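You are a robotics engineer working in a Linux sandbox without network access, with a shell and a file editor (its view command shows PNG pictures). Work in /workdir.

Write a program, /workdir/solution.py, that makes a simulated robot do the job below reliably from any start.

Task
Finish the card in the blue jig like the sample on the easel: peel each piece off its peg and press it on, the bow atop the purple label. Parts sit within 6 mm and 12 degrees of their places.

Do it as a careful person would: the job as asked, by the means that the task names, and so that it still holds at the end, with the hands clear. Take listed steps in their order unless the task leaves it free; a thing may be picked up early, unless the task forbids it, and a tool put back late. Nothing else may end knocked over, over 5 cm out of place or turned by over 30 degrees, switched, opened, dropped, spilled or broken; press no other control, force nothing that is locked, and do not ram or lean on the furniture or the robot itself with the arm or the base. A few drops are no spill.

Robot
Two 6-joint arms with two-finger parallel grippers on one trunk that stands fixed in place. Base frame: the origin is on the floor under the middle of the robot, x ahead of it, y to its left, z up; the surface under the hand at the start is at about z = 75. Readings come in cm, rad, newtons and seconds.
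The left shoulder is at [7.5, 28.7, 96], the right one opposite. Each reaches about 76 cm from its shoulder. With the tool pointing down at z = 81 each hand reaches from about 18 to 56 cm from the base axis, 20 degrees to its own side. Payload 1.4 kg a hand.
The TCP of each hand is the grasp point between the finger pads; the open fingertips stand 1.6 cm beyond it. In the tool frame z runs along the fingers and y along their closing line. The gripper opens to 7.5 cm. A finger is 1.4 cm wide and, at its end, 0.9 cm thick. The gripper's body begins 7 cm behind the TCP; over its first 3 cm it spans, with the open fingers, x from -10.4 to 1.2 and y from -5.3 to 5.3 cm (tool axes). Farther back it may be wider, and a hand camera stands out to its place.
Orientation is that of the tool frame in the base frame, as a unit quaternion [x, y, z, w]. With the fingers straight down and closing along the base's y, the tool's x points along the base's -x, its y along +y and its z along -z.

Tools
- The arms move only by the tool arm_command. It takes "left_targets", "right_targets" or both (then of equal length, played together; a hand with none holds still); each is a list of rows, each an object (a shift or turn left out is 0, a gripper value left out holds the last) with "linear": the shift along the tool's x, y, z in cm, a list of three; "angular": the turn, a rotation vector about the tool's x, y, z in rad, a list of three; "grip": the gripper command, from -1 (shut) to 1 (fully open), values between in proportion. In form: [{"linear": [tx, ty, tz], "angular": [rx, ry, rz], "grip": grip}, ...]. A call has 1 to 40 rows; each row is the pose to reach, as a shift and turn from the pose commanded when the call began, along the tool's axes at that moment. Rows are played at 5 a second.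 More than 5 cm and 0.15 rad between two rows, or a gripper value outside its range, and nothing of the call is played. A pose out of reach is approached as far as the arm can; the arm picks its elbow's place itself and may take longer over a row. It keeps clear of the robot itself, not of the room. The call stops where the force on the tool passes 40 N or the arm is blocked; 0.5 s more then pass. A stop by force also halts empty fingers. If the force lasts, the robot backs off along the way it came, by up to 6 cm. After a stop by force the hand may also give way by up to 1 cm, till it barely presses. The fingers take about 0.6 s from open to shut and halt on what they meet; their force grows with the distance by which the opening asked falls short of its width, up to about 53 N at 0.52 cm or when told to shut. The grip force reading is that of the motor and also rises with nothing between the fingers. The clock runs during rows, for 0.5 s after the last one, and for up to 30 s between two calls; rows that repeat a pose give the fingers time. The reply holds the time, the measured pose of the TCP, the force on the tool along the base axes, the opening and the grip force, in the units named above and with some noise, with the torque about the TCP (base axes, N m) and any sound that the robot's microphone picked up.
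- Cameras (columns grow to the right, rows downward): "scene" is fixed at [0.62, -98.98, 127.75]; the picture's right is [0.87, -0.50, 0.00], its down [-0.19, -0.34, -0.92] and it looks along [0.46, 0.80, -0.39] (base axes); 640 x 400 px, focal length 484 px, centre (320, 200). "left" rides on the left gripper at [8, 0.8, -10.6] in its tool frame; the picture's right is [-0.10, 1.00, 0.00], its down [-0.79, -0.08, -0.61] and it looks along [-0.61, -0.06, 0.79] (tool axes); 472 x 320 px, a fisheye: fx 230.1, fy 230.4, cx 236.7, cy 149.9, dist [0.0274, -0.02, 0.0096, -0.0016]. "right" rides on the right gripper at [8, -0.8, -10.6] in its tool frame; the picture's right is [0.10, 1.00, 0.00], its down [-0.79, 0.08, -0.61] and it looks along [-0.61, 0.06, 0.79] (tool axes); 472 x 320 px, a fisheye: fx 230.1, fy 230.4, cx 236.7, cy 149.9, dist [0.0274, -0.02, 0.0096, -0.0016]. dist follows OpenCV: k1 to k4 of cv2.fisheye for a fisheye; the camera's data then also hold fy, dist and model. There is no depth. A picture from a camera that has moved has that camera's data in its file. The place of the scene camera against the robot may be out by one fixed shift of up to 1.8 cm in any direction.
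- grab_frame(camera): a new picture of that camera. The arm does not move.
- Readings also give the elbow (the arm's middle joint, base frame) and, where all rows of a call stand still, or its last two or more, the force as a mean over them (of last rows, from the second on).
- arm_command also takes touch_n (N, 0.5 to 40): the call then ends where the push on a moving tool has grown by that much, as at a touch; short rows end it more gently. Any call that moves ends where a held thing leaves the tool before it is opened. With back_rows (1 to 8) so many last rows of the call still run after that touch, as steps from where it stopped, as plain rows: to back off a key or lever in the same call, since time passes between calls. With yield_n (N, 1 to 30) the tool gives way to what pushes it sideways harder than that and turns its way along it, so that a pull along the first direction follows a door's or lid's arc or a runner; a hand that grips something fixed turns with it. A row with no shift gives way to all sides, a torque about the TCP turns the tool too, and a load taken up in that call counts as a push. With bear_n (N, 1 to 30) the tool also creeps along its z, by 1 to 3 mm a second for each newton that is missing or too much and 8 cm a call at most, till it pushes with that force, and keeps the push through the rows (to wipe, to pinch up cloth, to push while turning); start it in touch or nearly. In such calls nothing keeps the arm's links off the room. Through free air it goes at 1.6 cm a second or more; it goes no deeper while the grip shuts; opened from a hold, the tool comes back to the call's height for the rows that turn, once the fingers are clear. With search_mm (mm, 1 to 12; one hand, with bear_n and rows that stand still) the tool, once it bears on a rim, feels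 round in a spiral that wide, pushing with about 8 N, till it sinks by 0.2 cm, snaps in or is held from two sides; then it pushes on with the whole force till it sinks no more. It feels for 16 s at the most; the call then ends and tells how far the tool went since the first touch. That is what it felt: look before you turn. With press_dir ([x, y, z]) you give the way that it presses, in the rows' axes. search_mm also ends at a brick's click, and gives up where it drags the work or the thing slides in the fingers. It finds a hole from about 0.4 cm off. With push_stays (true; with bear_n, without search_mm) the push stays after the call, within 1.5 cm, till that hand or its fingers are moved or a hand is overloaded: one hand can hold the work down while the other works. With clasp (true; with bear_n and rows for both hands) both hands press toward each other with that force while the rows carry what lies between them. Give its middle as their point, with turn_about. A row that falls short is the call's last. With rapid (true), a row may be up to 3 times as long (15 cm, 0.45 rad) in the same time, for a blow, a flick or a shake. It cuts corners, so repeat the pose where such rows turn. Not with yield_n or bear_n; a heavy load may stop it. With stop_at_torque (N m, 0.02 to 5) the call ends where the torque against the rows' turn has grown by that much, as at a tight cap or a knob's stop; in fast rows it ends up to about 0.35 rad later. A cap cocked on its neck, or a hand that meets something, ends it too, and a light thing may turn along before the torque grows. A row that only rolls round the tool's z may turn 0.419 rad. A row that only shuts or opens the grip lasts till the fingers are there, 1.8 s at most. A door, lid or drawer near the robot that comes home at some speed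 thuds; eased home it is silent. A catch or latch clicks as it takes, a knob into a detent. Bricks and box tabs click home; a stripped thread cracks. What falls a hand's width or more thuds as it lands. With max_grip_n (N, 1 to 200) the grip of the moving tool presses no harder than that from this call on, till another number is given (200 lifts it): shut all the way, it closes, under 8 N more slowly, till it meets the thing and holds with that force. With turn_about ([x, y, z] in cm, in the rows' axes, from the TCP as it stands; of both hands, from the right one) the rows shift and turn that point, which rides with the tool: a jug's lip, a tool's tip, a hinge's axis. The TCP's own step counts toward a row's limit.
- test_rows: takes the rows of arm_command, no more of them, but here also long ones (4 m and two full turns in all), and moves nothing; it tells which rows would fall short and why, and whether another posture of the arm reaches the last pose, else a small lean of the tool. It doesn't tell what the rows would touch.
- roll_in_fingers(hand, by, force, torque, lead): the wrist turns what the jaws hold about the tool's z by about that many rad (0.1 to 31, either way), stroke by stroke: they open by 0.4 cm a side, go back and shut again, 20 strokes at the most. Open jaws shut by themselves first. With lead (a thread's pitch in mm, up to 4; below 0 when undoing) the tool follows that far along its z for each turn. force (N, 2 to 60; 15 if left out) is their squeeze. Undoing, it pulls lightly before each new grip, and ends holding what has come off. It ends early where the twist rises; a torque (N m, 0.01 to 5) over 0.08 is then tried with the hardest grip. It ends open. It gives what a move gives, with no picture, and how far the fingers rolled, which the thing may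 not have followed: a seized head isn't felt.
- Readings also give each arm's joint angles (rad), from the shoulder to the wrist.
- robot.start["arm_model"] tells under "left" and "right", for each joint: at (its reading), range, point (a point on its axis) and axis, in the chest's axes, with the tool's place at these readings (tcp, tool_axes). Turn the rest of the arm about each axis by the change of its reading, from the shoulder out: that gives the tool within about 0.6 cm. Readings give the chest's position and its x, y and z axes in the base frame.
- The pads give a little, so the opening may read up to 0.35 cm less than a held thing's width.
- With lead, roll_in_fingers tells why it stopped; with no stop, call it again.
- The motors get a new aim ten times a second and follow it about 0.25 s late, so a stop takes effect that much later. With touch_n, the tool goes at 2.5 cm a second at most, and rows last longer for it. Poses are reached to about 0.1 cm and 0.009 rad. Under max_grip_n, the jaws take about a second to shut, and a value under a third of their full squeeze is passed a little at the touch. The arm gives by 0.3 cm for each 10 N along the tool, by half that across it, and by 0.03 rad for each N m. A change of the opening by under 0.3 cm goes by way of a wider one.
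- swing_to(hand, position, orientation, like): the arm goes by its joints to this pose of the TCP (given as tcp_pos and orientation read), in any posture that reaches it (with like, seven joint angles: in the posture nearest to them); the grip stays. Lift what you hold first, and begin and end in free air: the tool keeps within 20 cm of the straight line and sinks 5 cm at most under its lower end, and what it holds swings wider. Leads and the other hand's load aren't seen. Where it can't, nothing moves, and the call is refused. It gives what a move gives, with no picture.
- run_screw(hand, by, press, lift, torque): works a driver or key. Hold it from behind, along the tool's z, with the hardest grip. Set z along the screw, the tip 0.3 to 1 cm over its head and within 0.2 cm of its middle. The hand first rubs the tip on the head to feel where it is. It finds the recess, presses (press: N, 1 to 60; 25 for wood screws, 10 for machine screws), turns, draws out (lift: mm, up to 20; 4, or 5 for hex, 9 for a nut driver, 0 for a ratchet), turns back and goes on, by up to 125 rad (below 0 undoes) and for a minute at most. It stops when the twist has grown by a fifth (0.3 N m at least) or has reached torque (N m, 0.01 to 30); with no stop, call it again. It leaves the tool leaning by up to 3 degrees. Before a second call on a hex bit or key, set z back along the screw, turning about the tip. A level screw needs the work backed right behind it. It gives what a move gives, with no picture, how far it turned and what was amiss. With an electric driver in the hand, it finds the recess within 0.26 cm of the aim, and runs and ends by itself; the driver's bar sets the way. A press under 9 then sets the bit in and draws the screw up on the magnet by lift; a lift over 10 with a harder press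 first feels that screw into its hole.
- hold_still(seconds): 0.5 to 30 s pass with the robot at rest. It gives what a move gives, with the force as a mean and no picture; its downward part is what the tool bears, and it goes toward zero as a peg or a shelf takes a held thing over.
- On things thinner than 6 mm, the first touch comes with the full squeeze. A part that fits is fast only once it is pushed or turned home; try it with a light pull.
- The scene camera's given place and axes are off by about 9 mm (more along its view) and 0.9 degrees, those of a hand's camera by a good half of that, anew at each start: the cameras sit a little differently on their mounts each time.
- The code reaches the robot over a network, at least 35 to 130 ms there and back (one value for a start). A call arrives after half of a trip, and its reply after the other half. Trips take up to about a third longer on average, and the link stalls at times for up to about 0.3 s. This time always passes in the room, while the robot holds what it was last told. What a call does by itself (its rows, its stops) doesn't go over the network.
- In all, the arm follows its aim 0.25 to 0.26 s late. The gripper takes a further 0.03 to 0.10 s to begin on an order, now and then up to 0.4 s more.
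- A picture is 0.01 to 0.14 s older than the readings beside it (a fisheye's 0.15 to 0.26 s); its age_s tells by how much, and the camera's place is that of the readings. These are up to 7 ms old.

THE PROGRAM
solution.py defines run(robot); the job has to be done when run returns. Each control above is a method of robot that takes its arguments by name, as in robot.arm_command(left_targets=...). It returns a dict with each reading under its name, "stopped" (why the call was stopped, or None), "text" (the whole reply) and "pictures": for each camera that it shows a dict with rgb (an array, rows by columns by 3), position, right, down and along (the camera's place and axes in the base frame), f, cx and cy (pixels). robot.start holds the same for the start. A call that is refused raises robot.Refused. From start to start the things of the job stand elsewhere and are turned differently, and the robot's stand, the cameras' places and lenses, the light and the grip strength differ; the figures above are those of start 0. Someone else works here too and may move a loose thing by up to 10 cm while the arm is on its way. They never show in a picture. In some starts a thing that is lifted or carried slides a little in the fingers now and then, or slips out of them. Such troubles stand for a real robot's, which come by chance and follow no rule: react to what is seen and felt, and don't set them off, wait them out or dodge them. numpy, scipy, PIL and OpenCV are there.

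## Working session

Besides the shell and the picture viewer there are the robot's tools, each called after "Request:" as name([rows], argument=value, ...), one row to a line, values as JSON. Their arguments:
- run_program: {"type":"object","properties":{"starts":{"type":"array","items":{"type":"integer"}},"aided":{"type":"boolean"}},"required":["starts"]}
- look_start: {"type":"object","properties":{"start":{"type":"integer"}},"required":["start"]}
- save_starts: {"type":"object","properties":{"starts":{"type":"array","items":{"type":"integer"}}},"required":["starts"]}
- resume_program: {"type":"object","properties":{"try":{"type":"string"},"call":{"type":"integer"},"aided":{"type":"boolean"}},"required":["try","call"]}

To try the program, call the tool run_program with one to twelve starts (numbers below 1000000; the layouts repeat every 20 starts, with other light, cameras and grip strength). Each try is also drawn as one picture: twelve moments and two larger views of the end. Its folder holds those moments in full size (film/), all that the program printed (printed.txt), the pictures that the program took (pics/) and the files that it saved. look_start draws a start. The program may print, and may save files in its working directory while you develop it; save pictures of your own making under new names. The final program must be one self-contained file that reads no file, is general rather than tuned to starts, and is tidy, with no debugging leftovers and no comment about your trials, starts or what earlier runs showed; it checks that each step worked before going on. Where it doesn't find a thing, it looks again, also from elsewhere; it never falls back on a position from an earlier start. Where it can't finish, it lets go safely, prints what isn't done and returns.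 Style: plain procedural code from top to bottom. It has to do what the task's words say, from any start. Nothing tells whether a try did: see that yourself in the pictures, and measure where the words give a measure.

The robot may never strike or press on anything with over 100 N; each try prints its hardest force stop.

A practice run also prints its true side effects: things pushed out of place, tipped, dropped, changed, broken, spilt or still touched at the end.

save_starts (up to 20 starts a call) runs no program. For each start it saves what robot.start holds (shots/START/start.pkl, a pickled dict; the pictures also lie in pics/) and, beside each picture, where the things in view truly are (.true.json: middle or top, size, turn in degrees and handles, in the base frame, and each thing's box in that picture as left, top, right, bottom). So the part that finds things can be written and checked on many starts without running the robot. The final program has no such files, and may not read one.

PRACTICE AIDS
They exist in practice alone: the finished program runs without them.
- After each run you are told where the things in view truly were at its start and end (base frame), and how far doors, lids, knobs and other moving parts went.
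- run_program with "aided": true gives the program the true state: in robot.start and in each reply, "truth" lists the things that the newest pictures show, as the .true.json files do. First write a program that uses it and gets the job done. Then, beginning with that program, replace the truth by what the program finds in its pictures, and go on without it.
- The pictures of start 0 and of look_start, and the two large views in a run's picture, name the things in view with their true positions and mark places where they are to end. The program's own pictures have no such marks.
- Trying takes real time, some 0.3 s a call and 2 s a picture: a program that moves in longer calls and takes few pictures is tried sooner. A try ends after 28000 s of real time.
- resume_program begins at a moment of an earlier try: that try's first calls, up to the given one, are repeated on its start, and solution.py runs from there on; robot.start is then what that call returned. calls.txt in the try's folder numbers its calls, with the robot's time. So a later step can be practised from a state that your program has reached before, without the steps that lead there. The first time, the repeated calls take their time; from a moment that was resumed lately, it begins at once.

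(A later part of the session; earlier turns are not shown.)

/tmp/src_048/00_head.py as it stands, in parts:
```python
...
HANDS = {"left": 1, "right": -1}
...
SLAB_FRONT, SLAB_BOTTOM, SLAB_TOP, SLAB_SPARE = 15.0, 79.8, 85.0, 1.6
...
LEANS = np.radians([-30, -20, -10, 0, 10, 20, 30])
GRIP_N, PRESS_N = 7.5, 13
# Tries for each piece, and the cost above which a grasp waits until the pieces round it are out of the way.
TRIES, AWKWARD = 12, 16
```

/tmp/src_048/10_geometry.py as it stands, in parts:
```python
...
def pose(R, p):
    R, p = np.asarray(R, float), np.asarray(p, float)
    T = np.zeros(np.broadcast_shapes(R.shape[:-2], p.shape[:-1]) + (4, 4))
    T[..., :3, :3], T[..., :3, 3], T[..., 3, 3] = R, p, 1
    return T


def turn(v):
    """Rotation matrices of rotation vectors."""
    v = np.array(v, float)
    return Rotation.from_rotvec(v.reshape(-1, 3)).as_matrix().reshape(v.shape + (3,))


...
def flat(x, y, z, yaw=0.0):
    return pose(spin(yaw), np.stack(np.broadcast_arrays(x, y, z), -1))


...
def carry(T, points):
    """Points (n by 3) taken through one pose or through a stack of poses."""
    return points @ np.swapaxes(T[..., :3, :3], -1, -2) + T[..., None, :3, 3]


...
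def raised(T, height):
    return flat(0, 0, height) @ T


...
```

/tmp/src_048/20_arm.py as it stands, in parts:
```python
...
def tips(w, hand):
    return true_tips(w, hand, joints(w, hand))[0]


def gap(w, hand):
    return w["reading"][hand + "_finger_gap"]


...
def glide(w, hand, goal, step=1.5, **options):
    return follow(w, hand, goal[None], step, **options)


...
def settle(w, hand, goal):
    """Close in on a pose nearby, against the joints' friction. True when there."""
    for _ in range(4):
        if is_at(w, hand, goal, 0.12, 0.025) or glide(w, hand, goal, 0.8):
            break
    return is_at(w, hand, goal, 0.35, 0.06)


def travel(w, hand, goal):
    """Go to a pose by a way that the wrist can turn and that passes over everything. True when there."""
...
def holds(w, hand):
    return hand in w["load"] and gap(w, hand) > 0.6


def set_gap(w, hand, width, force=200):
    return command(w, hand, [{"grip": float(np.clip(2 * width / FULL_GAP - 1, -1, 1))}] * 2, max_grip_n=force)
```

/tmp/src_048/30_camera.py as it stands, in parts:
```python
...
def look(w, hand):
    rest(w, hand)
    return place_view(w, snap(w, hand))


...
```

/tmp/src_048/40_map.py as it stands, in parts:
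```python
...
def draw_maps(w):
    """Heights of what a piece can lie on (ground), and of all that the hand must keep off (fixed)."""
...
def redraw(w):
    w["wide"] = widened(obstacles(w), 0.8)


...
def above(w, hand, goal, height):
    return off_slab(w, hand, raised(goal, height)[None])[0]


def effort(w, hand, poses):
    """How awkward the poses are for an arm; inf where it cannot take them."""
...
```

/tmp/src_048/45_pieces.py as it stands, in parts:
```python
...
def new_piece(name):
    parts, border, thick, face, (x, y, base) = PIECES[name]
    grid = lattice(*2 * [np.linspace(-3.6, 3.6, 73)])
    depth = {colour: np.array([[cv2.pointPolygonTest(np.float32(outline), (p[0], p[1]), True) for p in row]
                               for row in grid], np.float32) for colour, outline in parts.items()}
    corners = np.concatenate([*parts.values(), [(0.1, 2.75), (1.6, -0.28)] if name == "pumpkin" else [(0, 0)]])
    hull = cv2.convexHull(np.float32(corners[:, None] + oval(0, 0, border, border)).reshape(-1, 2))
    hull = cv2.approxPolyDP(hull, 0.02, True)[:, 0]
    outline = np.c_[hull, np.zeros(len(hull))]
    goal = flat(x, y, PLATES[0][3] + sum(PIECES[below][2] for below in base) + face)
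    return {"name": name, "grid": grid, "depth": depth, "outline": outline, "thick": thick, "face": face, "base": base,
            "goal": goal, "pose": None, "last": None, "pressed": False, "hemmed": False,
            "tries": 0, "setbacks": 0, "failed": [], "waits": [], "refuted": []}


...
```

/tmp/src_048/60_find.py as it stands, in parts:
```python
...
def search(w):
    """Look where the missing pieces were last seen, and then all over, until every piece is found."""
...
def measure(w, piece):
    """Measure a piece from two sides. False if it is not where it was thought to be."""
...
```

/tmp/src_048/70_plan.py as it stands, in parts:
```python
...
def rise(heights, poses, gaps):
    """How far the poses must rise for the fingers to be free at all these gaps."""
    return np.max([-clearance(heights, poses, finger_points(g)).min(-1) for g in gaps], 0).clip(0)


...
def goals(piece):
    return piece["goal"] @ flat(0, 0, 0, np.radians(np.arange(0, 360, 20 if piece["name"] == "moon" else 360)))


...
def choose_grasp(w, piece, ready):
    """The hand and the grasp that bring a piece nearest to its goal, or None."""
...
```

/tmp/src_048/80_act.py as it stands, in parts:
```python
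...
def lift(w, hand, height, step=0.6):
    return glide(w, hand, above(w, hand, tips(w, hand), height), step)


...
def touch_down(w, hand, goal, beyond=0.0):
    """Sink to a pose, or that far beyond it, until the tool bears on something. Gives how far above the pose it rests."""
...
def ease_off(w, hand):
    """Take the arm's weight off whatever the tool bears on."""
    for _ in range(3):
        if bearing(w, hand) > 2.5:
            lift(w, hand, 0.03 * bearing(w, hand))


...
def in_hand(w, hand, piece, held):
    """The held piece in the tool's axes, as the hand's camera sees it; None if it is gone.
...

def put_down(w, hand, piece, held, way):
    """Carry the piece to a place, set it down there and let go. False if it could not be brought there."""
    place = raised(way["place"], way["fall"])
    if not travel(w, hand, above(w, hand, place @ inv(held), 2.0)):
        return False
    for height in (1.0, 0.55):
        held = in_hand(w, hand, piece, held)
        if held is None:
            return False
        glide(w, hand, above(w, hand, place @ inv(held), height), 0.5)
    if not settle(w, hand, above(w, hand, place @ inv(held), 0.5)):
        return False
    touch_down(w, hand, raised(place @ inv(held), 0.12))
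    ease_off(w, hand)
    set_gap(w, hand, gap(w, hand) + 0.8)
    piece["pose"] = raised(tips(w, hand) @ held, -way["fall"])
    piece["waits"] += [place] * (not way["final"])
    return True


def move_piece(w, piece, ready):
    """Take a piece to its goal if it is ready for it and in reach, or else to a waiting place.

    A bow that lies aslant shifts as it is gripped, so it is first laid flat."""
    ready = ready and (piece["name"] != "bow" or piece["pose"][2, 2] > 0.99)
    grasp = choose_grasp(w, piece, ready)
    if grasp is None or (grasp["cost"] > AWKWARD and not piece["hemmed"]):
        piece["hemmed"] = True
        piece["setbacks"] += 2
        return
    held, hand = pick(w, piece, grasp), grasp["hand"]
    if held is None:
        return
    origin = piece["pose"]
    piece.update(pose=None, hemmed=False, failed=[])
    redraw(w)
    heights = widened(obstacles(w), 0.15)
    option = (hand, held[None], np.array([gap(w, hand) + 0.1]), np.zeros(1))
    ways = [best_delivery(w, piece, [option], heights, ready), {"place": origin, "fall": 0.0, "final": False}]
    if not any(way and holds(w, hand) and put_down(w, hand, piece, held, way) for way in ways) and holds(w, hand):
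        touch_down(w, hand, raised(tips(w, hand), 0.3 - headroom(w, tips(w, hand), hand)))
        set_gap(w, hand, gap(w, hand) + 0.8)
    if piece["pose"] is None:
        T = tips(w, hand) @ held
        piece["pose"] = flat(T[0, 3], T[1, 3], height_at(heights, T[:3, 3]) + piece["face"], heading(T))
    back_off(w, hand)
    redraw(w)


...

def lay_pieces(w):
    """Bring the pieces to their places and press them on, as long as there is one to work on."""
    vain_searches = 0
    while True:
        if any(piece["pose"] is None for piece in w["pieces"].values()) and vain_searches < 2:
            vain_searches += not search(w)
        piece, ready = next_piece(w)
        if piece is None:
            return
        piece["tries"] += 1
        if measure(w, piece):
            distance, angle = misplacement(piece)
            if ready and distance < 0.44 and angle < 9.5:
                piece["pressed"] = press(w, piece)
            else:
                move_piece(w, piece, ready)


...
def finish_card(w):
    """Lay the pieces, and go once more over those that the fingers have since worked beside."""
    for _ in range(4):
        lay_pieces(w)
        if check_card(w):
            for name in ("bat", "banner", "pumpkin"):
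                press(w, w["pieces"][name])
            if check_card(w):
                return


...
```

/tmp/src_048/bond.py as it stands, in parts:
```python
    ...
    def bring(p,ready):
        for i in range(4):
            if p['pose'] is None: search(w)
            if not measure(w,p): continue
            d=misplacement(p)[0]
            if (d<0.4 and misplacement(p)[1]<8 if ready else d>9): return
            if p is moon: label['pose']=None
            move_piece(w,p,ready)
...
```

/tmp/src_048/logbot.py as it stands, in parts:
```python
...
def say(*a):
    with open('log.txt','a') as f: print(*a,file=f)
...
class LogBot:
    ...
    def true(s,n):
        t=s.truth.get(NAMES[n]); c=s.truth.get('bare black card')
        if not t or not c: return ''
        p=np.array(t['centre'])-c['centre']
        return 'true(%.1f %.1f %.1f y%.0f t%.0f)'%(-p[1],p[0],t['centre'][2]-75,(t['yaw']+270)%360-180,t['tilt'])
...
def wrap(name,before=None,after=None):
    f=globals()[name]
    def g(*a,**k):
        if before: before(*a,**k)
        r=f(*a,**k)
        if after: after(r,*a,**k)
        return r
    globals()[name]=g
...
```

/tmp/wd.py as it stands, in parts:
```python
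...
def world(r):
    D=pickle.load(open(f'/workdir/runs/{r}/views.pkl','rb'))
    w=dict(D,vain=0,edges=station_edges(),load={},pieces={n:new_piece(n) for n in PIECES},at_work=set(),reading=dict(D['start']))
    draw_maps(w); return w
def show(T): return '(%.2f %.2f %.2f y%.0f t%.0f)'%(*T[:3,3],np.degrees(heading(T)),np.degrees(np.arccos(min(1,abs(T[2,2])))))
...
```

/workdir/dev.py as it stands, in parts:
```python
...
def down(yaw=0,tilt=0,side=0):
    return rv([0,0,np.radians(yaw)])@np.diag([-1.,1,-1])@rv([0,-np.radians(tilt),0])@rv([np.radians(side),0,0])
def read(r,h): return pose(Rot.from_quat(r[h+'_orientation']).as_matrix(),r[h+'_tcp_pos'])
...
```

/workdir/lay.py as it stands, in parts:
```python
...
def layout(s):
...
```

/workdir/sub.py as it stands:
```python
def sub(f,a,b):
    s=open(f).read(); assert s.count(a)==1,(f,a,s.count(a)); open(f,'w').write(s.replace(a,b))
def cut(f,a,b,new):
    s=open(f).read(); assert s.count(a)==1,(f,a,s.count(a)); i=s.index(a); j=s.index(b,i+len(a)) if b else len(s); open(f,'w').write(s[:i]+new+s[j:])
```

```bash
cd /workdir; cat > /tmp/p.py <<'EOF'
from sub import *
f='src/80_act.py'
cut(f,'def put_down(w, hand, piece, held, way):','def move_piece(','''def bring(w, hand, piece, held, way):
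    """Carry the piece to a place, aiming anew on the way down. Gives its pose in the tool's axes, or None."""
    place = raised(way["place"], way["fall"])
    if not travel(w, hand, above(w, hand, place @ inv(held), 2.0)):
        return None
    for height in (1.0, 0.55):
        held = in_hand(w, hand, piece, held)
        if held is None:
            return None
        glide(w, hand, above(w, hand, place @ inv(held), height), 0.5)
    if not settle(w, hand, above(w, hand, place @ inv(held), 0.5)):
        return None
    touch_down(w, hand, raised(place @ inv(held), 0.12))
    ease_off(w, hand)
    return held


def put_down(w, hand, piece, held, way):
    """Set the piece down at a place and let go. False if it could not be brought there."""
    held = bring(w, hand, piece, held, way)
    if held is None:
        return False
    set_gap(w, hand, gap(w, hand) + 0.8)
    piece["pose"] = raised(tips(w, hand) @ held, -way["fall"])
    piece["waits"] += [way["place"]] * (not way["final"])
    return True


def sweep(w, hand, piece, held, way):
    """Make the piece's stroke with it, from the place where it begins, and rise again."""
    held = bring(w, hand, piece, held, way)
    if held is not None:
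        for share in (0.35, 0.7, 1.0, 0.8):
            goal = flat(*share * piece["stroke"], way["fall"]) @ way["place"] @ inv(held)
            glide(w, hand, above(w, hand, goal, rise(w["fixed"], goal, [gap(w, hand)])), 0.15)
    lift(w, hand, 3.2)


''')
sub(f,'''    if not any(way and holds(w, hand) and put_down''','''    if piece["stroke"] is not None and ways[0] and ways[0]["final"]:
        sweep(w, hand, piece, held, ways.pop(0))
    if not any(way and holds(w, hand) and put_down''')
sub(f,'''def lay_pieces(w):
''','''def stranded(w, piece):
    """Whether a piece lies so far under the slab that neither hand has a fair grip on it."""
    if piece["pose"] is None or (w["station"] @ piece["pose"])[0, 3] > SLAB_FRONT + 3:
        return False
    grasp = choose_grasp(w, piece, False)
    return grasp is None or grasp["cost"] > AWKWARD


def rake_out(w, piece, rake):
    """Draw a piece out from under the slab with the long side of another, which meets its far end first."""
    goal = rake["goal"]
    for _ in range(5):
        if rake["pose"] is None or not (stranded(w, piece) and measure(w, piece) and stranded(w, piece)):
            break
        rim = carry(piece["pose"], piece["outline"])
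        side = np.sign(rim[rim[:, 0].argmax(), 1] - rim[rim[:, 0].argmin(), 1])
        start = flat(side * ((side * rim[:, 0]).min() - 1.6), piece["pose"][1, 3] + 0.6, 0.95, -np.pi / 2)
        rake.update(goal=start @ pose(turn([0, RAKE_DIP, 0]), [0, 0, 0]), stroke=np.array([4.5 * side, 0.9]))
        if rake["pose"] is not None and measure(w, rake):
            move_piece(w, rake, True)
    rake.update(goal=goal, stroke=None)


def lay_pieces(w):
''')
sub(f,'''    for _ in range(4):
        lay_pieces(w)
''','''    search(w)
    for piece in w["pieces"].values():
        if piece["name"] != "banner":
            rake_out(w, piece, w["pieces"]["banner"])
    for _ in range(4):
        lay_pieces(w)
''')
sub('src/00_head.py','GRIP_N, PRESS_N = 7.5, 13\n','GRIP_N, PRESS_N, RAKE_DIP = 7.5, 13, 0.18\n')
sub('src/45_pieces.py','"goal": goal, "pose": None,','"goal": goal, "stroke": None, "pose": None,')
sub('src/70_plan.py','''    return piece["goal"] @ flat(0, 0, 0, np.radians(np.arange(0, 360, 20 if piece["name"] == "moon" else 360)))
''','''    step = 20 if piece["name"] == "moon" else 360 if piece["stroke"] is None else 180
    return piece["goal"] @ flat(0, 0, 0, np.radians(np.arange(0, 360, step)))
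''')
EOF
PYTHONPATH=. python /tmp/p.py; ./build.sh; cat > /tmp/g.py <<'EOF'
exec(open('/tmp/wd.py').read())
w=world('048_start97'); L=layout(17)
for n,p in w['pieces'].items(): t=L['true'][n]; p['pose']=flat(t[0][0],t[0][1],t[0][2]+(0.2 if n!='bow' else -0.12),t[1]); print(n,show(p['pose']))
redraw(w)
piece,rake=w['pieces']['bow'],w['pieces']['banner']
print([ (n,stranded(w,p)) for n,p in w['pieces'].items()])
rim = carry(piece["pose"], piece["outline"])
side = np.sign(rim[rim[:, 0].argmax(), 1] - rim[rim[:, 0].argmin(), 1])
for dy in (0.6,0.3,0.9):
  start = flat(side * ((side * rim[:, 0]).min() - 1.6), piece["pose"][1, 3] + dy, 0.95, -np.pi / 2)
  rake.update(goal=start @ pose(turn([0, RAKE_DIP, 0]), [0, 0, 0]), stroke=np.array([4.5 * side, 0.9]))
  print(side,show(rake['goal']),carry(rake['goal'],np.array([[2.45,0,-0.4],[-2.45,0,-0.4]])))
  g=choose_grasp(w,rake,True)
  print(g['hand'],g['cost'],g['final'],g['fall'],show(g['pose']),np.degrees(np.arcsin(-g['pose'][2,0])),show(g['place']))
  T=g['place']@inv(rake['pose'])@g['pose']; print('tool',show(T),np.degrees(np.arcsin(-T[2,0])),[ (h,effort(w,h,np.array([flat(*s*rake['stroke'],0)@T for s in (0,.5,1)]))) for h in HANDS])
EOF
time python /tmp/g.py
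```

```text
bat (14.40 11.50 0.40 y130 t0)
banner (35.40 9.50 0.40 y-3 t0)
pumpkin (8.50 -2.20 0.80 y-31 t0)
moon (23.00 12.30 0.40 y113 t0)
label (27.80 -9.10 0.80 y-32 t0)
bow (16.80 -10.40 0.28 y-139 t0)
[('bat', False), ('banner', False), ('pumpkin', False), ('moon', False), ('label', np.False_), ('bow', True)]
1.0 (13.67 -9.80 0.95 y-90 t10) [[ 13.67 -12.14   0.12]
 [ 13.67  -7.32   1.  ]]
right 7.5824588887615745 True 0.0 (36.19 9.41 0.33 y-176 t24) -24.000000000000004 (13.67 -9.80 0.95 y90 t10)
tool (13.72 -9.01 1.02 y-83 t14) -13.758660763747685 [('left', array([1.57, 0.95, 0.33])), ('right', array([1.43, 0.79, 0.13]))]
1.0 (13.67 -10.10 0.95 y-90 t10) [[ 13.67 -12.44   0.12]
 [ 13.67  -7.62   1.  ]]
right 19.839821450629678 False 0.0 (35.40 9.50 0.04 y-3 t0) -0.0 (10.00 11.00 0.40 y-120 t0)
tool (10.00 11.00 0.04 y-120 t0) -0.0 [('left', array([0.02, 0.03, 0.58])), ('right', array([0.2 , 0.19, 0.18]))]
1.0 (13.67 -9.50 0.95 y-90 t10) [[ 13.67 -11.84   0.12]
 [ 13.67  -7.02   1.  ]]
right 6.549289130013883 True 0.0 (36.18 9.41 0.28 y-176 t20) -19.999999999999996 (13.67 -9.50 0.95 y90 t10)
tool (13.72 -8.71 0.98 y-83 t10) -9.759654668842293 [('left', array([1.38, 0.77, 0.17])), ('right', array([1.34, 0.68, 0.13]))]
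real	0m54.559s
user	0m53.117s
sys	0m1.512s
```

```bash
cd /workdir; cat > /tmp/p.py <<'EOF'
from sub import *
f='src/80_act.py'
sub(f,'''        start = flat(side * ((side * rim[:, 0]).min() - 1.6), piece["pose"][1, 3] + 0.6, 0.95, -np.pi / 2)
        rake.update(goal=start @ pose(turn([0, RAKE_DIP, 0]), [0, 0, 0]), stroke=np.array([4.5 * side, 0.9]))
''','''        y = piece["pose"][1, 3] + SLAB_FRONT + 1.9 - (w["station"] @ piece["pose"])[0, 3]
        start = flat(side * ((side * rim[:, 0]).min() - 1.6), y, 0.95, -np.pi / 2)
        rake.update(goal=start @ pose(turn([0, RAKE_DIP, 0]), [0, 0, 0]), stroke=np.array([3.8 * side, 0.4]))
''')
EOF
PYTHONPATH=. python /tmp/p.py; cat > src/deep.py <<'EOF'

def find_easel(w): draw_maps(w)
wrap('sweep',lambda w,h,p,held,way:say('  sweep from',show(way['place']),way['fall']),lambda r,w,h,*a:(look(w,h),say('SWEPT',w['robot'].true('bow'),'#%d'%w['robot'].n)))
def finish_card(w):
    search(w); p=w['pieces']['bow']
    if p['pose'] is None: return
    rake_out(w,p,w['pieces']['banner'])
    for i in range(3):
        if p['pose'] is None: search(w)
        if p['pose'] is not None and measure(w,p):
            if p['pose'][1,3]>-8: break
            move_piece(w,p,False)
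EOF
./build.sh deep
```

```text
(no output)
```

Request:
run_program(starts=[17,37,57,77], aided=true)

```text
start 17: the program ran to its end; ended at 595 s after 229 calls; force stops 0; side effects: none; picture: runs/049_start17/film.png
truly, at the start (base frame, cm): moon sticker middle [38.8, -12.0, 75.2], turned 23.0 degrees; round label sticker middle [17.4, -16.8, 75.6], turned -122.0 degrees; pumpkin sticker middle [24.3, 2.5, 75.6], turned -121.0 degrees; bat sticker middle [38.0, -3.4, 75.2], turned 40.0 degrees; banner sticker middle [36.0, -24.4, 75.2], turned -93.0 degrees; ribbon bow middle [16.1, -5.8, 75.4], turned 131.0 degrees; bare black card middle [26.5, 11.0, 75.7], turned -90.0 degrees; glue stick cap middle [45.0, 9.5, 82.8], turned 90.0 degrees; glue stick middle [45.0, 9.5, 79.0], turned 90.0 degrees; sample easel middle [24.9, 25.8, 82.5], turned -86.0 degrees; punch lever middle [52.8, -8.5, 80.4], turned to -0.0 degrees (shut 0.0, open 17.0); tablet middle [56.5, -37.4, 75.8], turned 90.0 degrees; circle punch middle [53.0, -8.5, 77.3], turned 90.0 degrees; purple card strip middle [57.0, 0.5, 75.0], turned 93.0 degrees; burnisher middle [63.0, -22.1, 75.2], turned 90.0 degrees
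truly, at the end (base frame, cm): moon sticker middle [38.8, -12.0, 75.2], turned 23.0 degrees; round label sticker middle [17.4, -16.8, 75.6], turned -122.0 degrees; pumpkin sticker middle [24.3, 2.5, 75.6], turned -121.0 degrees; bat sticker middle [38.0, -3.4, 75.2], turned 40.0 degrees; banner sticker middle [27.5, -8.0, 75.8], turned -180.0 degrees; ribbon bow middle [16.1, -7.7, 75.4], turned 177.0 degrees; sample easel middle [24.9, 25.8, 82.5], turned -86.0 degrees; tablet middle [56.5, -37.4, 75.8], turned 90.0 degrees; glue stick cap middle [45.0, 9.5, 82.8], turned 90.0 degrees; bare black card middle [26.5, 11.0, 75.7], turned -90.0 degrees; glue stick middle [45.0, 9.5, 79.0], turned 90.0 degrees; punch lever middle [52.8, -8.5, 80.4], turned to -0.0 degrees (shut 0.0, open 17.0); bare acrylic block middle [59.9, -57.1, 75.9], turned 130.0 degrees; press crank middle [71.0, 30.9, 88.2], turned to 0.0 degrees (shut 0.0, open 1440.0); circle punch middle [53.0, -8.5, 77.3], turned 90.0 degrees; burnisher middle [63.0, -22.1, 75.2], turned 90.0 degrees
truly, parts that move: punch lever turns from 0 (shut) to 17 (open) degrees: -0 at the start, -0 to -0 on the way, -0 at the end; steel roller turns from -10 (shut) to 1100 (open) degrees: 0 at the start, 0 to 0 on the way, 0 at the end; press crank turns from 0 (shut) to 1440 (open) degrees: 0 at the start, 0 to 0 on the way, 0 at the end; tablet power key slides from 0 (shut) to 2 (open) mm: -0 at the start, -0 to -0 on the way, -0 at the end
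Not done: bat, banner, pumpkin, moon, label, bow

start 37: the program ran to its end; ended at 409 s after 155 calls; force stops 0; side effects: none; picture: runs/049_start37/film.png
truly, at the start (base frame, cm): moon sticker middle [38.8, -12.0, 75.2], turned 23.0 degrees; round label sticker middle [17.4, -16.8, 75.6], turned -122.0 degrees; pumpkin sticker middle [24.3, 2.5, 75.6], turned -121.0 degrees; bat sticker middle [38.0, -3.4, 75.2], turned 40.0 degrees; banner sticker middle [36.0, -24.4, 75.2], turned -93.0 degrees; ribbon bow middle [16.1, -5.8, 75.4], turned 131.0 degrees; bare black card middle [26.5, 11.0, 75.7], turned -90.0 degrees; glue stick cap middle [45.0, 9.5, 82.8], turned 90.0 degrees; sample easel middle [25.1, 25.4, 82.5], turned -86.0 degrees; glue stick middle [45.0, 9.5, 79.0], turned 90.0 degrees; tablet middle [56.5, -37.4, 75.8], turned 90.0 degrees; punch lever middle [52.8, -8.5, 80.4], turned to -0.0 degrees (shut 0.0, open 17.0); circle punch middle [53.0, -8.5, 77.3], turned 90.0 degrees; purple card strip middle [57.0, 0.5, 75.0], turned 93.0 degrees; burnisher middle [63.0, -22.1, 75.2], turned 90.0 degrees
truly, at the end (base frame, cm): moon sticker middle [38.8, -12.0, 75.2], turned 23.0 degrees; round label sticker middle [17.4, -16.8, 75.6], turned -122.0 degrees; pumpkin sticker middle [24.3, 2.5, 75.6], turned -121.0 degrees; bat sticker middle [38.0, -3.4, 75.2], turned 40.0 degrees; banner sticker middle [36.1, -24.5, 75.2], turned -92.0 degrees; ribbon bow middle [27.3, -2.1, 76.0], turned -111.0 degrees; sample easel middle [25.1, 25.4, 82.5], turned -86.0 degrees; tablet middle [56.5, -37.4, 75.8], turned 90.0 degrees; glue stick cap middle [45.0, 9.5, 82.8], turned 90.0 degrees; bare black card middle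 [26.5, 11.0, 75.7], turned -90.0 degrees; glue stick middle [45.0, 9.5, 79.0], turned 90.0 degrees; press crank middle [71.0, 30.9, 88.2], turned to 0.0 degrees (shut 0.0, open 1440.0); punch lever middle [52.8, -8.5, 80.4], turned to -0.0 degrees (shut 0.0, open 17.0); bare acrylic block middle [59.9, -57.1, 75.9], turned 130.0 degrees; circle punch middle [53.0, -8.5, 77.3], turned 90.0 degrees; burnisher middle [63.0, -22.1, 75.2], turned 90.0 degrees
truly, parts that move: punch lever turns from 0 (shut) to 17 (open) degrees: -0 at the start, -0 to -0 on the way, -0 at the end; steel roller turns from -10 (shut) to 1100 (open) degrees: 0 at the start, 0 to 0 on the way, 0 at the end; press crank turns from 0 (shut) to 1440 (open) degrees: 0 at the start, 0 to 0 on the way, 0 at the end; tablet power key slides from 0 (shut) to 2 (open) mm: -0 at the start, -0 to -0 on the way, -0 at the end
Not done: bat, banner, pumpkin, moon, label, bow

start 57: the program ran to its end; ended at 347 s after 124 calls; force stops 0; side effects: none; picture: runs/049_start57/film.png
truly, at the start (base frame, cm): moon sticker middle [38.8, -12.0, 75.2], turned 23.0 degrees; round label sticker middle [17.4, -16.8, 75.6], turned -122.0 degrees; pumpkin sticker middle [24.3, 2.5, 75.6], turned -121.0 degrees; bat sticker middle [38.0, -3.4, 75.2], turned 40.0 degrees; banner sticker middle [36.0, -24.4, 75.2], turned -93.0 degrees; ribbon bow middle [16.1, -5.8, 75.4], turned 131.0 degrees; bare black card middle [26.5, 11.0, 75.7], turned -90.0 degrees; glue stick cap middle [45.0, 9.5, 82.8], turned 90.0 degrees; sample easel middle [25.0, 25.8, 82.5], turned -86.0 degrees; glue stick middle [45.0, 9.5, 79.0], turned 90.0 degrees; tablet middle [56.5, -37.4, 75.8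], turned 90.0 degrees; punch lever middle [52.8, -8.5, 80.4], turned to -0.0 degrees (shut 0.0, open 17.0); circle punch middle [53.0, -8.5, 77.3], turned 90.0 degrees; purple card strip middle [57.0, 0.5, 75.0], turned 93.0 degrees; burnisher middle [63.0, -22.1, 75.2], turned 90.0 degrees
truly, at the end (base frame, cm): moon sticker middle [38.8, -12.0, 75.2], turned 23.0 degrees; round label sticker middle [17.4, -16.8, 75.6], turned -122.0 degrees; pumpkin sticker middle [24.3, 2.5, 75.6], turned -121.0 degrees; bat sticker middle [38.0, -3.4, 75.2], turned 40.0 degrees; banner sticker middle [36.0, -24.5, 75.2], turned -92.0 degrees; ribbon bow middle [27.4, -5.9, 76.0], turned -174.0 degrees; sample easel middle [25.0, 25.8, 82.5], turned -86.0 degrees; tablet middle [56.5, -37.4, 75.8], turned 90.0 degrees; glue stick cap middle [45.0, 9.5, 82.8], turned 90.0 degrees; bare black card middle [26.5, 11.0, 75.7], turned -90.0 degrees; glue stick middle [45.0, 9.5, 79.0], turned 90.0 degrees; punch lever middle [52.8, -8.5, 80.4], turned to -0.0 degrees (shut 0.0, open 17.0); press crank middle [71.0, 30.9, 88.2], turned to 0.0 degrees (shut 0.0, open 1440.0); bare acrylic block middle [59.9, -57.1, 75.9], turned 130.0 degrees; circle punch middle [53.0, -8.5, 77.3], turned 90.0 degrees; burnisher middle [63.0, -22.1, 75.2], turned 90.0 degrees
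truly, parts that move: punch lever turns from 0 (shut) to 17 (open) degrees: -0 at the start, -0 to -0 on the way, -0 at the end; steel roller turns from -10 (shut) to 1100 (open) degrees: 0 at the start, 0 to 0 on the way, 0 at the end; press crank turns from 0 (shut) to 1440 (open) degrees: 0 at the start, 0 to 0 on the way, 0 at the end; tablet power key slides from 0 (shut) to 2 (open) mm: -0 at the start, -0 to -0 on the way, -0 at the end
Not done: bat, banner, pumpkin, moon, label, bow

start 77: the program ran to its end; ended at 313 s after 122 calls; force stops 0; side effects: none; picture: runs/049_start77/film.png
truly, at the start (base frame, cm): moon sticker middle [38.8, -12.0, 75.2], turned 23.0 degrees; round label sticker middle [17.4, -16.8, 75.6], turned -122.0 degrees; pumpkin sticker middle [24.3, 2.5, 75.6], turned -121.0 degrees; bat sticker middle [38.0, -3.4, 75.2], turned 40.0 degrees; banner sticker middle [36.0, -24.4, 75.2], turned -93.0 degrees; ribbon bow middle [16.1, -5.8, 75.4], turned 131.0 degrees; bare black card middle [26.5, 11.0, 75.7], turned -90.0 degrees; glue stick cap middle [45.0, 9.5, 82.8], turned 90.0 degrees; glue stick middle [45.0, 9.5, 79.0], turned 90.0 degrees; sample easel middle [25.0, 25.5, 82.5], turned -86.0 degrees; punch lever middle [52.8, -8.5, 80.4], turned to -0.0 degrees (shut 0.0, open 17.0); circle punch middle [53.0, -8.5, 77.3], turned 90.0 degrees; tablet middle [56.5, -37.4, 75.8], turned 90.0 degrees; purple card strip middle [57.0, 0.5, 75.0], turned 93.0 degrees; burnisher middle [63.0, -22.1, 75.2], turned 90.0 degrees; clear tool cap middle [67.2, -26.4, 75.9], turned -13.0 degrees
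truly, at the end (base frame, cm): moon sticker middle [38.8, -12.0, 75.2], turned 23.0 degrees; round label sticker middle [17.4, -16.8, 75.6], turned -122.0 degrees; pumpkin sticker middle [24.3, 2.5, 75.6], turned -121.0 degrees; bat sticker middle [38.0, -3.4, 75.2], turned 40.0 degrees; banner sticker middle [36.0, -24.4, 75.2], turned -93.0 degrees; ribbon bow middle [27.3, -5.9, 76.0], turned -175.0 degrees; sample easel middle [25.0, 25.5, 82.5], turned -86.0 degrees; tablet middle [56.5, -37.4, 75.8], turned 90.0 degrees; glue stick cap middle [45.0, 9.5, 82.8], turned 90.0 degrees; tablet power key middle [53.0, -23.7, 75.8], slid to -0.0 (shut 0.0, open 0.2); bare black card middle [26.5, 11.0, 75.7], turned -90.0 degrees; glue stick middle [45.0, 9.5, 79.0], turned 90.0 degrees; punch lever middle [52.8, -8.5, 80.4], turned to -0.0 degrees (shut 0.0, open 17.0); press crank middle [71.0, 30.9, 88.2], turned to 0.0 degrees (shut 0.0, open 1440.0); bare acrylic block middle [59.9, -57.1, 75.9], turned 130.0 degrees; circle punch middle [53.0, -8.5, 77.3], turned 90.0 degrees
truly, parts that move: punch lever turns from 0 (shut) to 17 (open) degrees: -0 at the start, -0 to -0 on the way, -0 at the end; steel roller turns from -10 (shut) to 1100 (open) degrees: 0 at the start, 0 to 0 on the way, 0 at the end; press crank turns from 0 (shut) to 1440 (open) degrees: 0 at the start, 0 to 0 on the way, 0 at the end; tablet power key slides from 0 (shut) to 2 (open) mm: -0 at the start, -0 to -0 on the way, -0 at the end
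Not done: bat, banner, pumpkin, moon, label, bow
```

```bash
cd /workdir; for s in 17 37 57 77; do echo == $s; grep -E '^(MEASURE|GRASP|PICK|PUT|SWEPT|  sweep|  TRAVEL|  held|  touch)' runs/049_start$s/log.txt | cut -c1-170; done
```

```text
== 17
GRASP bow ready False None
MEASURE bow try 0 True (16.80 -10.34 0.28 y-141 t0) true(16.8 -10.4 0.4 y-139 t0) miss 21.62 141 #26
GRASP bow ready False None
MEASURE banner try 0 True (35.39 9.50 0.40 y-2 t0) true(35.4 9.5 0.2 y-3 t0) miss 28.85 88 #33
GRASP banner ready True right cost 5.9 final 1 fall 0.00 w 1.8/3.1 lean -19 (36.16 9.42 0.28 y-175 t20)
  touch -0.04
  held (0.75 0.15 0.19 y-172 t20) -> (0.83 0.04 0.22 y179 t20) gap 1.54 at (35.23 9.28 2.45 y5 t0) true(35.3 9.3 2.3 y4 t1)
PICK banner ok #48
  sweep from (13.65 -9.46 0.95 y90 t10) 0.0
  held (0.83 0.04 0.22 y179 t20) -> (0.83 0.04 0.22 y179 t20) gap 1.54 at (13.89 -9.13 2.62 y90 t11) true(14.0 -9.0 2.5 y90 t11)
  held (0.83 0.04 0.22 y179 t20) -> (0.83 0.04 0.22 y179 t20) gap 1.54 at (13.74 -9.34 1.78 y90 t10) true(13.9 -9.2 1.6 y89 t11)
  touch -0.08
SWEPT true(17.2 -10.2 0.4 y-125 t3) #64
  held (0.83 0.04 0.22 y179 t20) -> (0.77 0.06 0.20 y-179 t20) gap 1.54 at (35.46 9.55 2.85 y-3 t1) true(35.4 9.5 2.8 y-3 t9)
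  held (0.77 0.06 0.20 y-179 t20) -> (0.80 0.06 0.21 y-180 t19) gap 1.54 at (35.39 9.43 1.47 y-3 t1) true(35.4 9.4 1.4 y-4 t9)
  touch -0.10
PUT banner ok (35.43 9.64 0.38 y-3 t0) #73
GRASP bow ready False None
MEASURE bow try 0 True (17.24 -10.20 0.28 y-127 t0) true(17.2 -10.2 0.4 y-125 t3) miss 21.85 127 #82
GRASP bow ready False None
MEASURE banner try 0 True (35.25 9.54 0.40 y-3 t0) true(35.3 9.5 0.2 y-3 t0) miss 28.39 87 #89
GRASP banner ready True right cost 4.8 final 1 fall 0.00 w 1.8/3.1 lean -9 (34.28 9.61 0.16 y4 t10)
  touch -0.19
  held (0.97 0.08 -0.16 y7 t10) -> (1.01 -0.00 -0.15 y-0 t9) gap 1.56 at (35.15 9.77 2.40 y4 t1) true(35.3 9.7 2.3 y4 t1)
PICK banner ok #105
  held (1.01 -0.00 -0.15 y-0 t9) -> (1.07 0.01 -0.14 y1 t9) gap 1.55 at (19.27 1.11 3.08 y-90 t1) true(19.3 1.2 2.8 y-90 t1)
  held (1.07 0.01 -0.14 y1 t9) -> (1.06 0.01 -0.14 y0 t9) gap 1.55 at (19.09 1.02 2.03 y-90 t0) true(19.1 1.1 1.7 y-90 t1)
  touch -0.09
PUT banner ok (19.03 0.95 1.03 y-90 t0) #114
GRASP bow ready False None
MEASURE bow try 0 True (17.23 -10.18 0.28 y-127 t0) true(17.2 -10.2 0.4 y-125 t3) miss 21.83 127 #123
GRASP bow ready False None
MEASURE banner try 0 True (18.95 1.02 1.00 y-90 t0) true(19.0 1.0 0.8 y-90 t0) miss 11.53 10 #130
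GRASP banner ready True left cost 4.1 final 1 fall 0.00 w 1.6/2.9 lean -9 (18.94 2.00 0.76 y-90 t10)
  touch -0.00
  held (1.05 0.12 0.01 y-0 t10) -> (1.12 -0.00 0.03 y0 t9) gap 1.52 at (18.90 1.01 2.79 y-90 t1) true(18.9 1.0 2.6 y-89 t1)
PICK banner ok #149
  sweep from (14.15 -9.46 0.95 y-90 t10) 0.0
  held (1.12 -0.00 0.03 y0 t9) -> (1.12 -0.00 0.03 y0 t9) gap 1.52 at (13.81 -9.36 2.98 y-90 t10) true(13.8 -9.4 2.8 y-90 t11)
  held (1.12 -0.00 0.03 y0 t9) -> (1.12 -0.00 0.03 y0 t9) gap 1.52 at (14.14 -9.14 2.02 y-90 t11) true(14.2 -9.2 1.9 y-90 t11)
  touch -0.17
SWEPT true(18.6 -10.1 0.4 y-93 t3) #164
  held (1.12 -0.00 0.03 y0 t9) -> (1.10 0.01 0.03 y0 t9) gap 1.51 at (19.00 1.33 3.25 y-90 t0) true(19.0 1.3 3.2 y-90 t1)
  held (1.10 0.01 0.03 y0 t9) -> (1.08 0.02 0.02 y1 t8) gap 1.51 at (18.89 1.01 2.15 y-90 t1) true(18.9 1.0 2.1 y-90 t1)
  touch -0.08
PUT banner ok (18.95 1.15 0.99 y-90 t0) #175
GRASP bow ready False None
MEASURE bow try 0 True (18.57 -10.09 0.28 y-95 t0) true(18.6 -10.1 0.4 y-93 t3) miss 22.81 95 #183
GRASP bow ready False left cost 10.8 final 0 fall 0.00 w 1.1/2.4 lean -7 (19.09 -9.07 0.27 y-90 t8)
MEASURE bow try 0 True (18.55 -10.10 0.28 y-96 t0) true(18.6 -10.1 0.4 y-93 t3) miss 22.81 96 #189
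GRASP bow ready False right cost 11.9 final 0 fall 0.00 w 1.2/2.5 lean -11 (19.09 -9.12 0.28 y-86 t12)
  touch 0.23
PICK bow FAILED #203
MEASURE bow try 0 True (18.73 -10.40 0.28 y-95 t0) true(18.7 -10.4 0.4 y-93 t0) miss 23.14 95 #210
GRASP bow ready False left cost 14.0 final 0 fall 0.00 w 1.2/1.9 lean -15 (19.26 -9.50 0.39 y-85 t16)
  touch 0.41
PICK bow FAILED #222
MEASURE bow try 0 False None true(18.7 -10.4 0.4 y-93 t0)  #228
== 37
GRASP bow ready False None
MEASURE bow try 0 True (16.79 -10.35 0.28 y-142 t0) true(16.8 -10.4 0.4 y-139 t0) miss 21.61 142 #25
GRASP bow ready False None
MEASURE banner try 0 True (35.39 9.47 0.40 y-3 t0) true(35.4 9.5 0.2 y-3 t0) miss 28.90 88 #32
GRASP banner ready True right cost 5.9 final 1 fall 0.00 w 1.6/2.9 lean -19 (36.16 9.44 0.28 y177 t20)
  touch -0.05
  held (0.81 0.04 0.13 y180 t21) -> (0.76 0.01 0.12 y180 t20) gap 1.53 at (35.36 9.40 2.37 y-3 t0) true(35.4 9.4 2.2 y-3 t0)
PICK banner ok #49
  sweep from (13.62 -9.53 0.95 y90 t10) 0.0
  held (0.76 0.01 0.12 y180 t20) -> (0.76 0.01 0.12 y180 t20) gap 1.53 at (14.17 -9.10 2.53 y91 t11) true(14.3 -9.0 2.3 y91 t11)
  held (0.76 0.01 0.12 y180 t20) -> (0.76 0.01 0.12 y180 t20) gap 1.53 at (13.65 -9.27 1.94 y90 t11) true(13.8 -9.2 1.7 y90 t11)
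  touch -0.06
SWEPT true(18.3 -9.8 0.4 y-93 t0) #67
  held (0.76 0.01 0.12 y180 t20) -> (0.76 0.00 0.12 y-180 t20) gap 1.53 at (35.27 9.17 2.93 y-2 t0) true(35.3 9.2 2.7 y-2 t0)
  held (0.76 0.00 0.12 y-180 t20) -> (0.76 -0.00 0.12 y-180 t20) gap 1.53 at (35.46 9.73 1.37 y-3 t1) true(35.5 9.7 1.2 y-3 t0)
  touch -0.08
PUT banner ok (35.34 9.45 0.42 y-3 t0) #76
GRASP bow ready False None
MEASURE bow try 0 True (18.24 -9.77 0.28 y-94 t0) true(18.3 -9.8 0.4 y-93 t0) miss 22.36 94 #85
GRASP bow ready False right cost 9.9 final 0 fall 0.00 w 1.3/2.6 lean -7 (18.74 -9.09 0.24 y-84 t8)
MEASURE bow try 0 True (18.26 -9.76 0.28 y-94 t0) true(18.3 -9.8 0.4 y-93 t0) miss 22.37 94 #91
GRASP bow ready False right cost 9.9 final 0 fall 0.00 w 1.3/2.6 lean -7 (18.76 -9.08 0.24 y-84 t8)
  touch 0.41
PICK bow FAILED #103
MEASURE bow try 0 True (18.24 -9.76 0.28 y-94 t0) true(18.3 -9.8 0.4 y-93 t0) miss 22.36 94 #109
GRASP bow ready False left cost 10.2 final 0 fall 0.00 w 1.1/2.4 lean -11 (18.74 -8.81 0.28 y-89 t12)
  touch 0.30
PICK bow FAILED #121
MEASURE bow try 0 True (18.25 -9.76 0.28 y-94 t0) true(18.3 -9.8 0.4 y-93 t0) miss 22.36 94 #127
GRASP bow ready False right cost 12.1 final 0 fall 0.00 w 1.3/2.6 lean -11 (18.76 -9.17 0.28 y-84 t12)
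  touch 0.02
  held (0.54 0.35 0.20 y10 t12) -> (0.59 0.25 0.21 y0 t12) gap 0.95 at (18.55 -9.30 2.23 y-84 t1) true(18.6 -9.6 2.4 y-77 t2)
PICK bow ok #143
  held (0.59 0.25 0.21 y0 t12) -> (0.65 0.18 0.23 y-0 t12) gap 0.95 at (13.21 1.19 2.53 y-30 t0) true(13.3 1.1 2.7 y-23 t3)
  held (0.65 0.18 0.23 y-0 t12) -> (0.65 0.17 0.22 y-0 t12) gap 0.95 at (13.12 0.90 2.00 y-30 t0) true(13.2 0.8 2.2 y-23 t3)
  touch -0.19
PUT bow ok (12.98 1.02 0.81 y-30 t0) #152
== 57
GRASP bow ready False None
MEASURE bow try 0 True (16.81 -10.37 0.28 y-141 t0) true(16.8 -10.4 0.4 y-139 t0) miss 21.64 141 #26
GRASP bow ready False None
MEASURE banner try 0 True (35.40 9.48 0.40 y-3 t0) true(35.4 9.5 0.2 y-3 t0) miss 29.04 88 #33
GRASP banner ready True right cost 5.9 final 1 fall 0.00 w 1.6/2.9 lean -19 (36.18 9.44 0.28 y177 t20)
  touch 0.07
  held (0.70 0.03 0.26 y-180 t20) -> (0.82 0.00 0.31 y-180 t20) gap 1.58 at (35.30 9.44 2.50 y-3 t0) true(35.4 9.5 2.3 y-3 t1)
PICK banner ok #49
  sweep from (13.66 -9.76 0.95 y90 t10) 0.0
  held (0.82 0.00 0.31 y-180 t20) -> (0.82 0.00 0.31 y-180 t20) gap 1.58 at (14.05 -9.61 2.62 y91 t11) true(14.1 -9.2 2.4 y91 t11)
  held (0.82 0.00 0.31 y-180 t20) -> (0.82 0.00 0.31 y-180 t20) gap 1.58 at (13.68 -9.65 1.87 y90 t11) true(13.7 -9.4 1.7 y90 t11)
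  touch -0.14
SWEPT true(18.3 -10.0 0.4 y-92 t3) #64
  held (0.82 0.00 0.31 y-180 t20) -> (0.81 0.00 0.31 y-180 t20) gap 1.58 at (35.27 9.40 2.91 y-2 t1) true(35.3 9.4 2.8 y-2 t1)
  held (0.81 0.00 0.31 y-180 t20) -> (0.82 -0.00 0.31 y-180 t19) gap 1.58 at (35.39 9.53 1.41 y-3 t0) true(35.5 9.6 1.2 y-3 t1)
  touch -0.08
PUT banner ok (35.39 9.49 0.41 y-2 t0) #73
GRASP bow ready False None
MEASURE bow try 0 True (18.33 -9.94 0.28 y-93 t0) true(18.3 -10.0 0.4 y-92 t3) miss 22.54 93 #82
GRASP bow ready False left cost 9.6 final 0 fall 0.00 w 1.1/2.4 lean -7 (18.81 -8.94 0.27 y-93 t8)
MEASURE bow try 0 True (18.33 -9.94 0.28 y-93 t0) true(18.3 -10.0 0.4 y-92 t3) miss 22.54 93 #90
GRASP bow ready False left cost 9.6 final 0 fall 0.00 w 1.1/2.4 lean -7 (18.81 -8.94 0.27 y-93 t8)
  touch 0.20
  held (1.27 0.36 0.48 y-0 t8) -> (1.27 0.37 0.48 y0 t8) gap 0.99 at (18.42 -9.87 2.26 y-93 t1) true(18.4 -10.0 2.4 y-88 t1)
PICK bow ok #106
  held (1.27 0.37 0.48 y0 t8) -> (0.98 0.18 0.44 y-0 t8) gap 0.99 at (17.32 1.25 3.17 y-90 t1) true(17.3 1.1 3.4 y-84 t1)
  held (0.98 0.18 0.44 y-0 t8) -> (0.98 0.19 0.44 y-0 t8) gap 0.99 at (16.85 0.89 1.83 y-90 t0) true(16.8 0.8 2.1 y-84 t1)
  touch -0.10
PUT bow ok (17.09 1.11 0.96 y-90 t1) #115
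MEASURE bow try 0 True (16.90 0.83 0.88 y-84 t0) true(16.9 0.9 1.0 y-84 t0) miss 16.65 84 #123
== 77
GRASP bow ready False None
MEASURE bow try 0 True (16.79 -10.33 0.28 y-142 t0) true(16.8 -10.4 0.4 y-139 t0) miss 21.60 142 #25
GRASP bow ready False None
MEASURE banner try 0 True (35.39 9.50 0.40 y-3 t0) true(35.4 9.5 0.2 y-3 t0) miss 28.85 88 #31
GRASP banner ready True right cost 5.7 final 1 fall 0.00 w 1.6/2.9 lean -19 (36.17 9.46 0.28 y177 t20)
  touch 0.02
  held (0.64 0.10 0.21 y-180 t20) -> (0.71 -0.00 0.23 y179 t20) gap 1.56 at (35.29 9.33 2.54 y-1 t0) true(35.3 9.3 2.4 y-2 t1)
PICK banner ok #47
  sweep from (13.63 -9.43 0.95 y90 t10) 0.0
  held (0.71 -0.00 0.23 y179 t20) -> (0.71 -0.00 0.23 y179 t20) gap 1.56 at (14.03 -9.01 2.63 y90 t11) true(14.1 -8.9 2.4 y89 t11)
  held (0.71 -0.00 0.23 y179 t20) -> (0.71 -0.00 0.23 y179 t20) gap 1.56 at (13.69 -9.25 1.90 y90 t10) true(13.8 -9.1 1.7 y90 t11)
  touch -0.07
SWEPT true(18.4 -9.7 0.4 y-90 t0) #62
  held (0.71 -0.00 0.23 y179 t20) -> (0.70 -0.02 0.23 y-180 t19) gap 1.56 at (35.48 9.26 2.95 y-3 t1) true(35.5 9.3 2.9 y-3 t1)
  held (0.70 -0.02 0.23 y-180 t19) -> (0.69 -0.01 0.23 y180 t19) gap 1.56 at (35.45 9.66 1.28 y-2 t1) true(35.5 9.7 1.2 y-2 t1)
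  touch -0.03
PUT banner ok (35.33 9.46 0.43 y-2 t0) #72
GRASP bow ready False None
MEASURE bow try 0 True (18.41 -9.67 0.28 y-92 t0) true(18.4 -9.7 0.4 y-90 t0) miss 22.44 92 #81
GRASP bow ready False right cost 10.3 final 0 fall 0.00 w 1.3/2.6 lean -12 (18.90 -9.06 0.28 y-82 t12)
MEASURE bow try 0 True (18.42 -9.66 0.28 y-92 t0) true(18.4 -9.7 0.4 y-90 t0) miss 22.44 92 #87
GRASP bow ready False left cost 10.4 final 0 fall 0.00 w 1.2/2.5 lean -7 (18.87 -9.01 0.24 y-87 t8)
  touch 0.11
  held (0.89 0.51 0.30 y5 t8) -> (0.93 0.43 0.30 y0 t8) gap 0.86 at (18.74 -9.35 2.19 y-86 t0) true(18.7 -9.5 2.3 y-82 t0)
PICK bow ok #103
  held (0.93 0.43 0.30 y0 t8) -> (0.57 0.17 0.25 y-0 t8) gap 0.86 at (17.29 1.31 3.00 y-90 t1) true(17.2 1.2 3.2 y-85 t1)
  held (0.57 0.17 0.25 y-0 t8) -> (0.54 0.19 0.25 y-0 t8) gap 0.86 at (16.94 1.05 1.95 y-90 t0) true(16.9 0.9 2.2 y-85 t0)
  touch -0.05
PUT bow ok (16.97 0.90 1.03 y-90 t0) #113
MEASURE bow try 0 True (16.89 0.78 0.88 y-84 t0) true(16.9 0.8 1.0 y-85 t0) miss 16.64 84 #121
```

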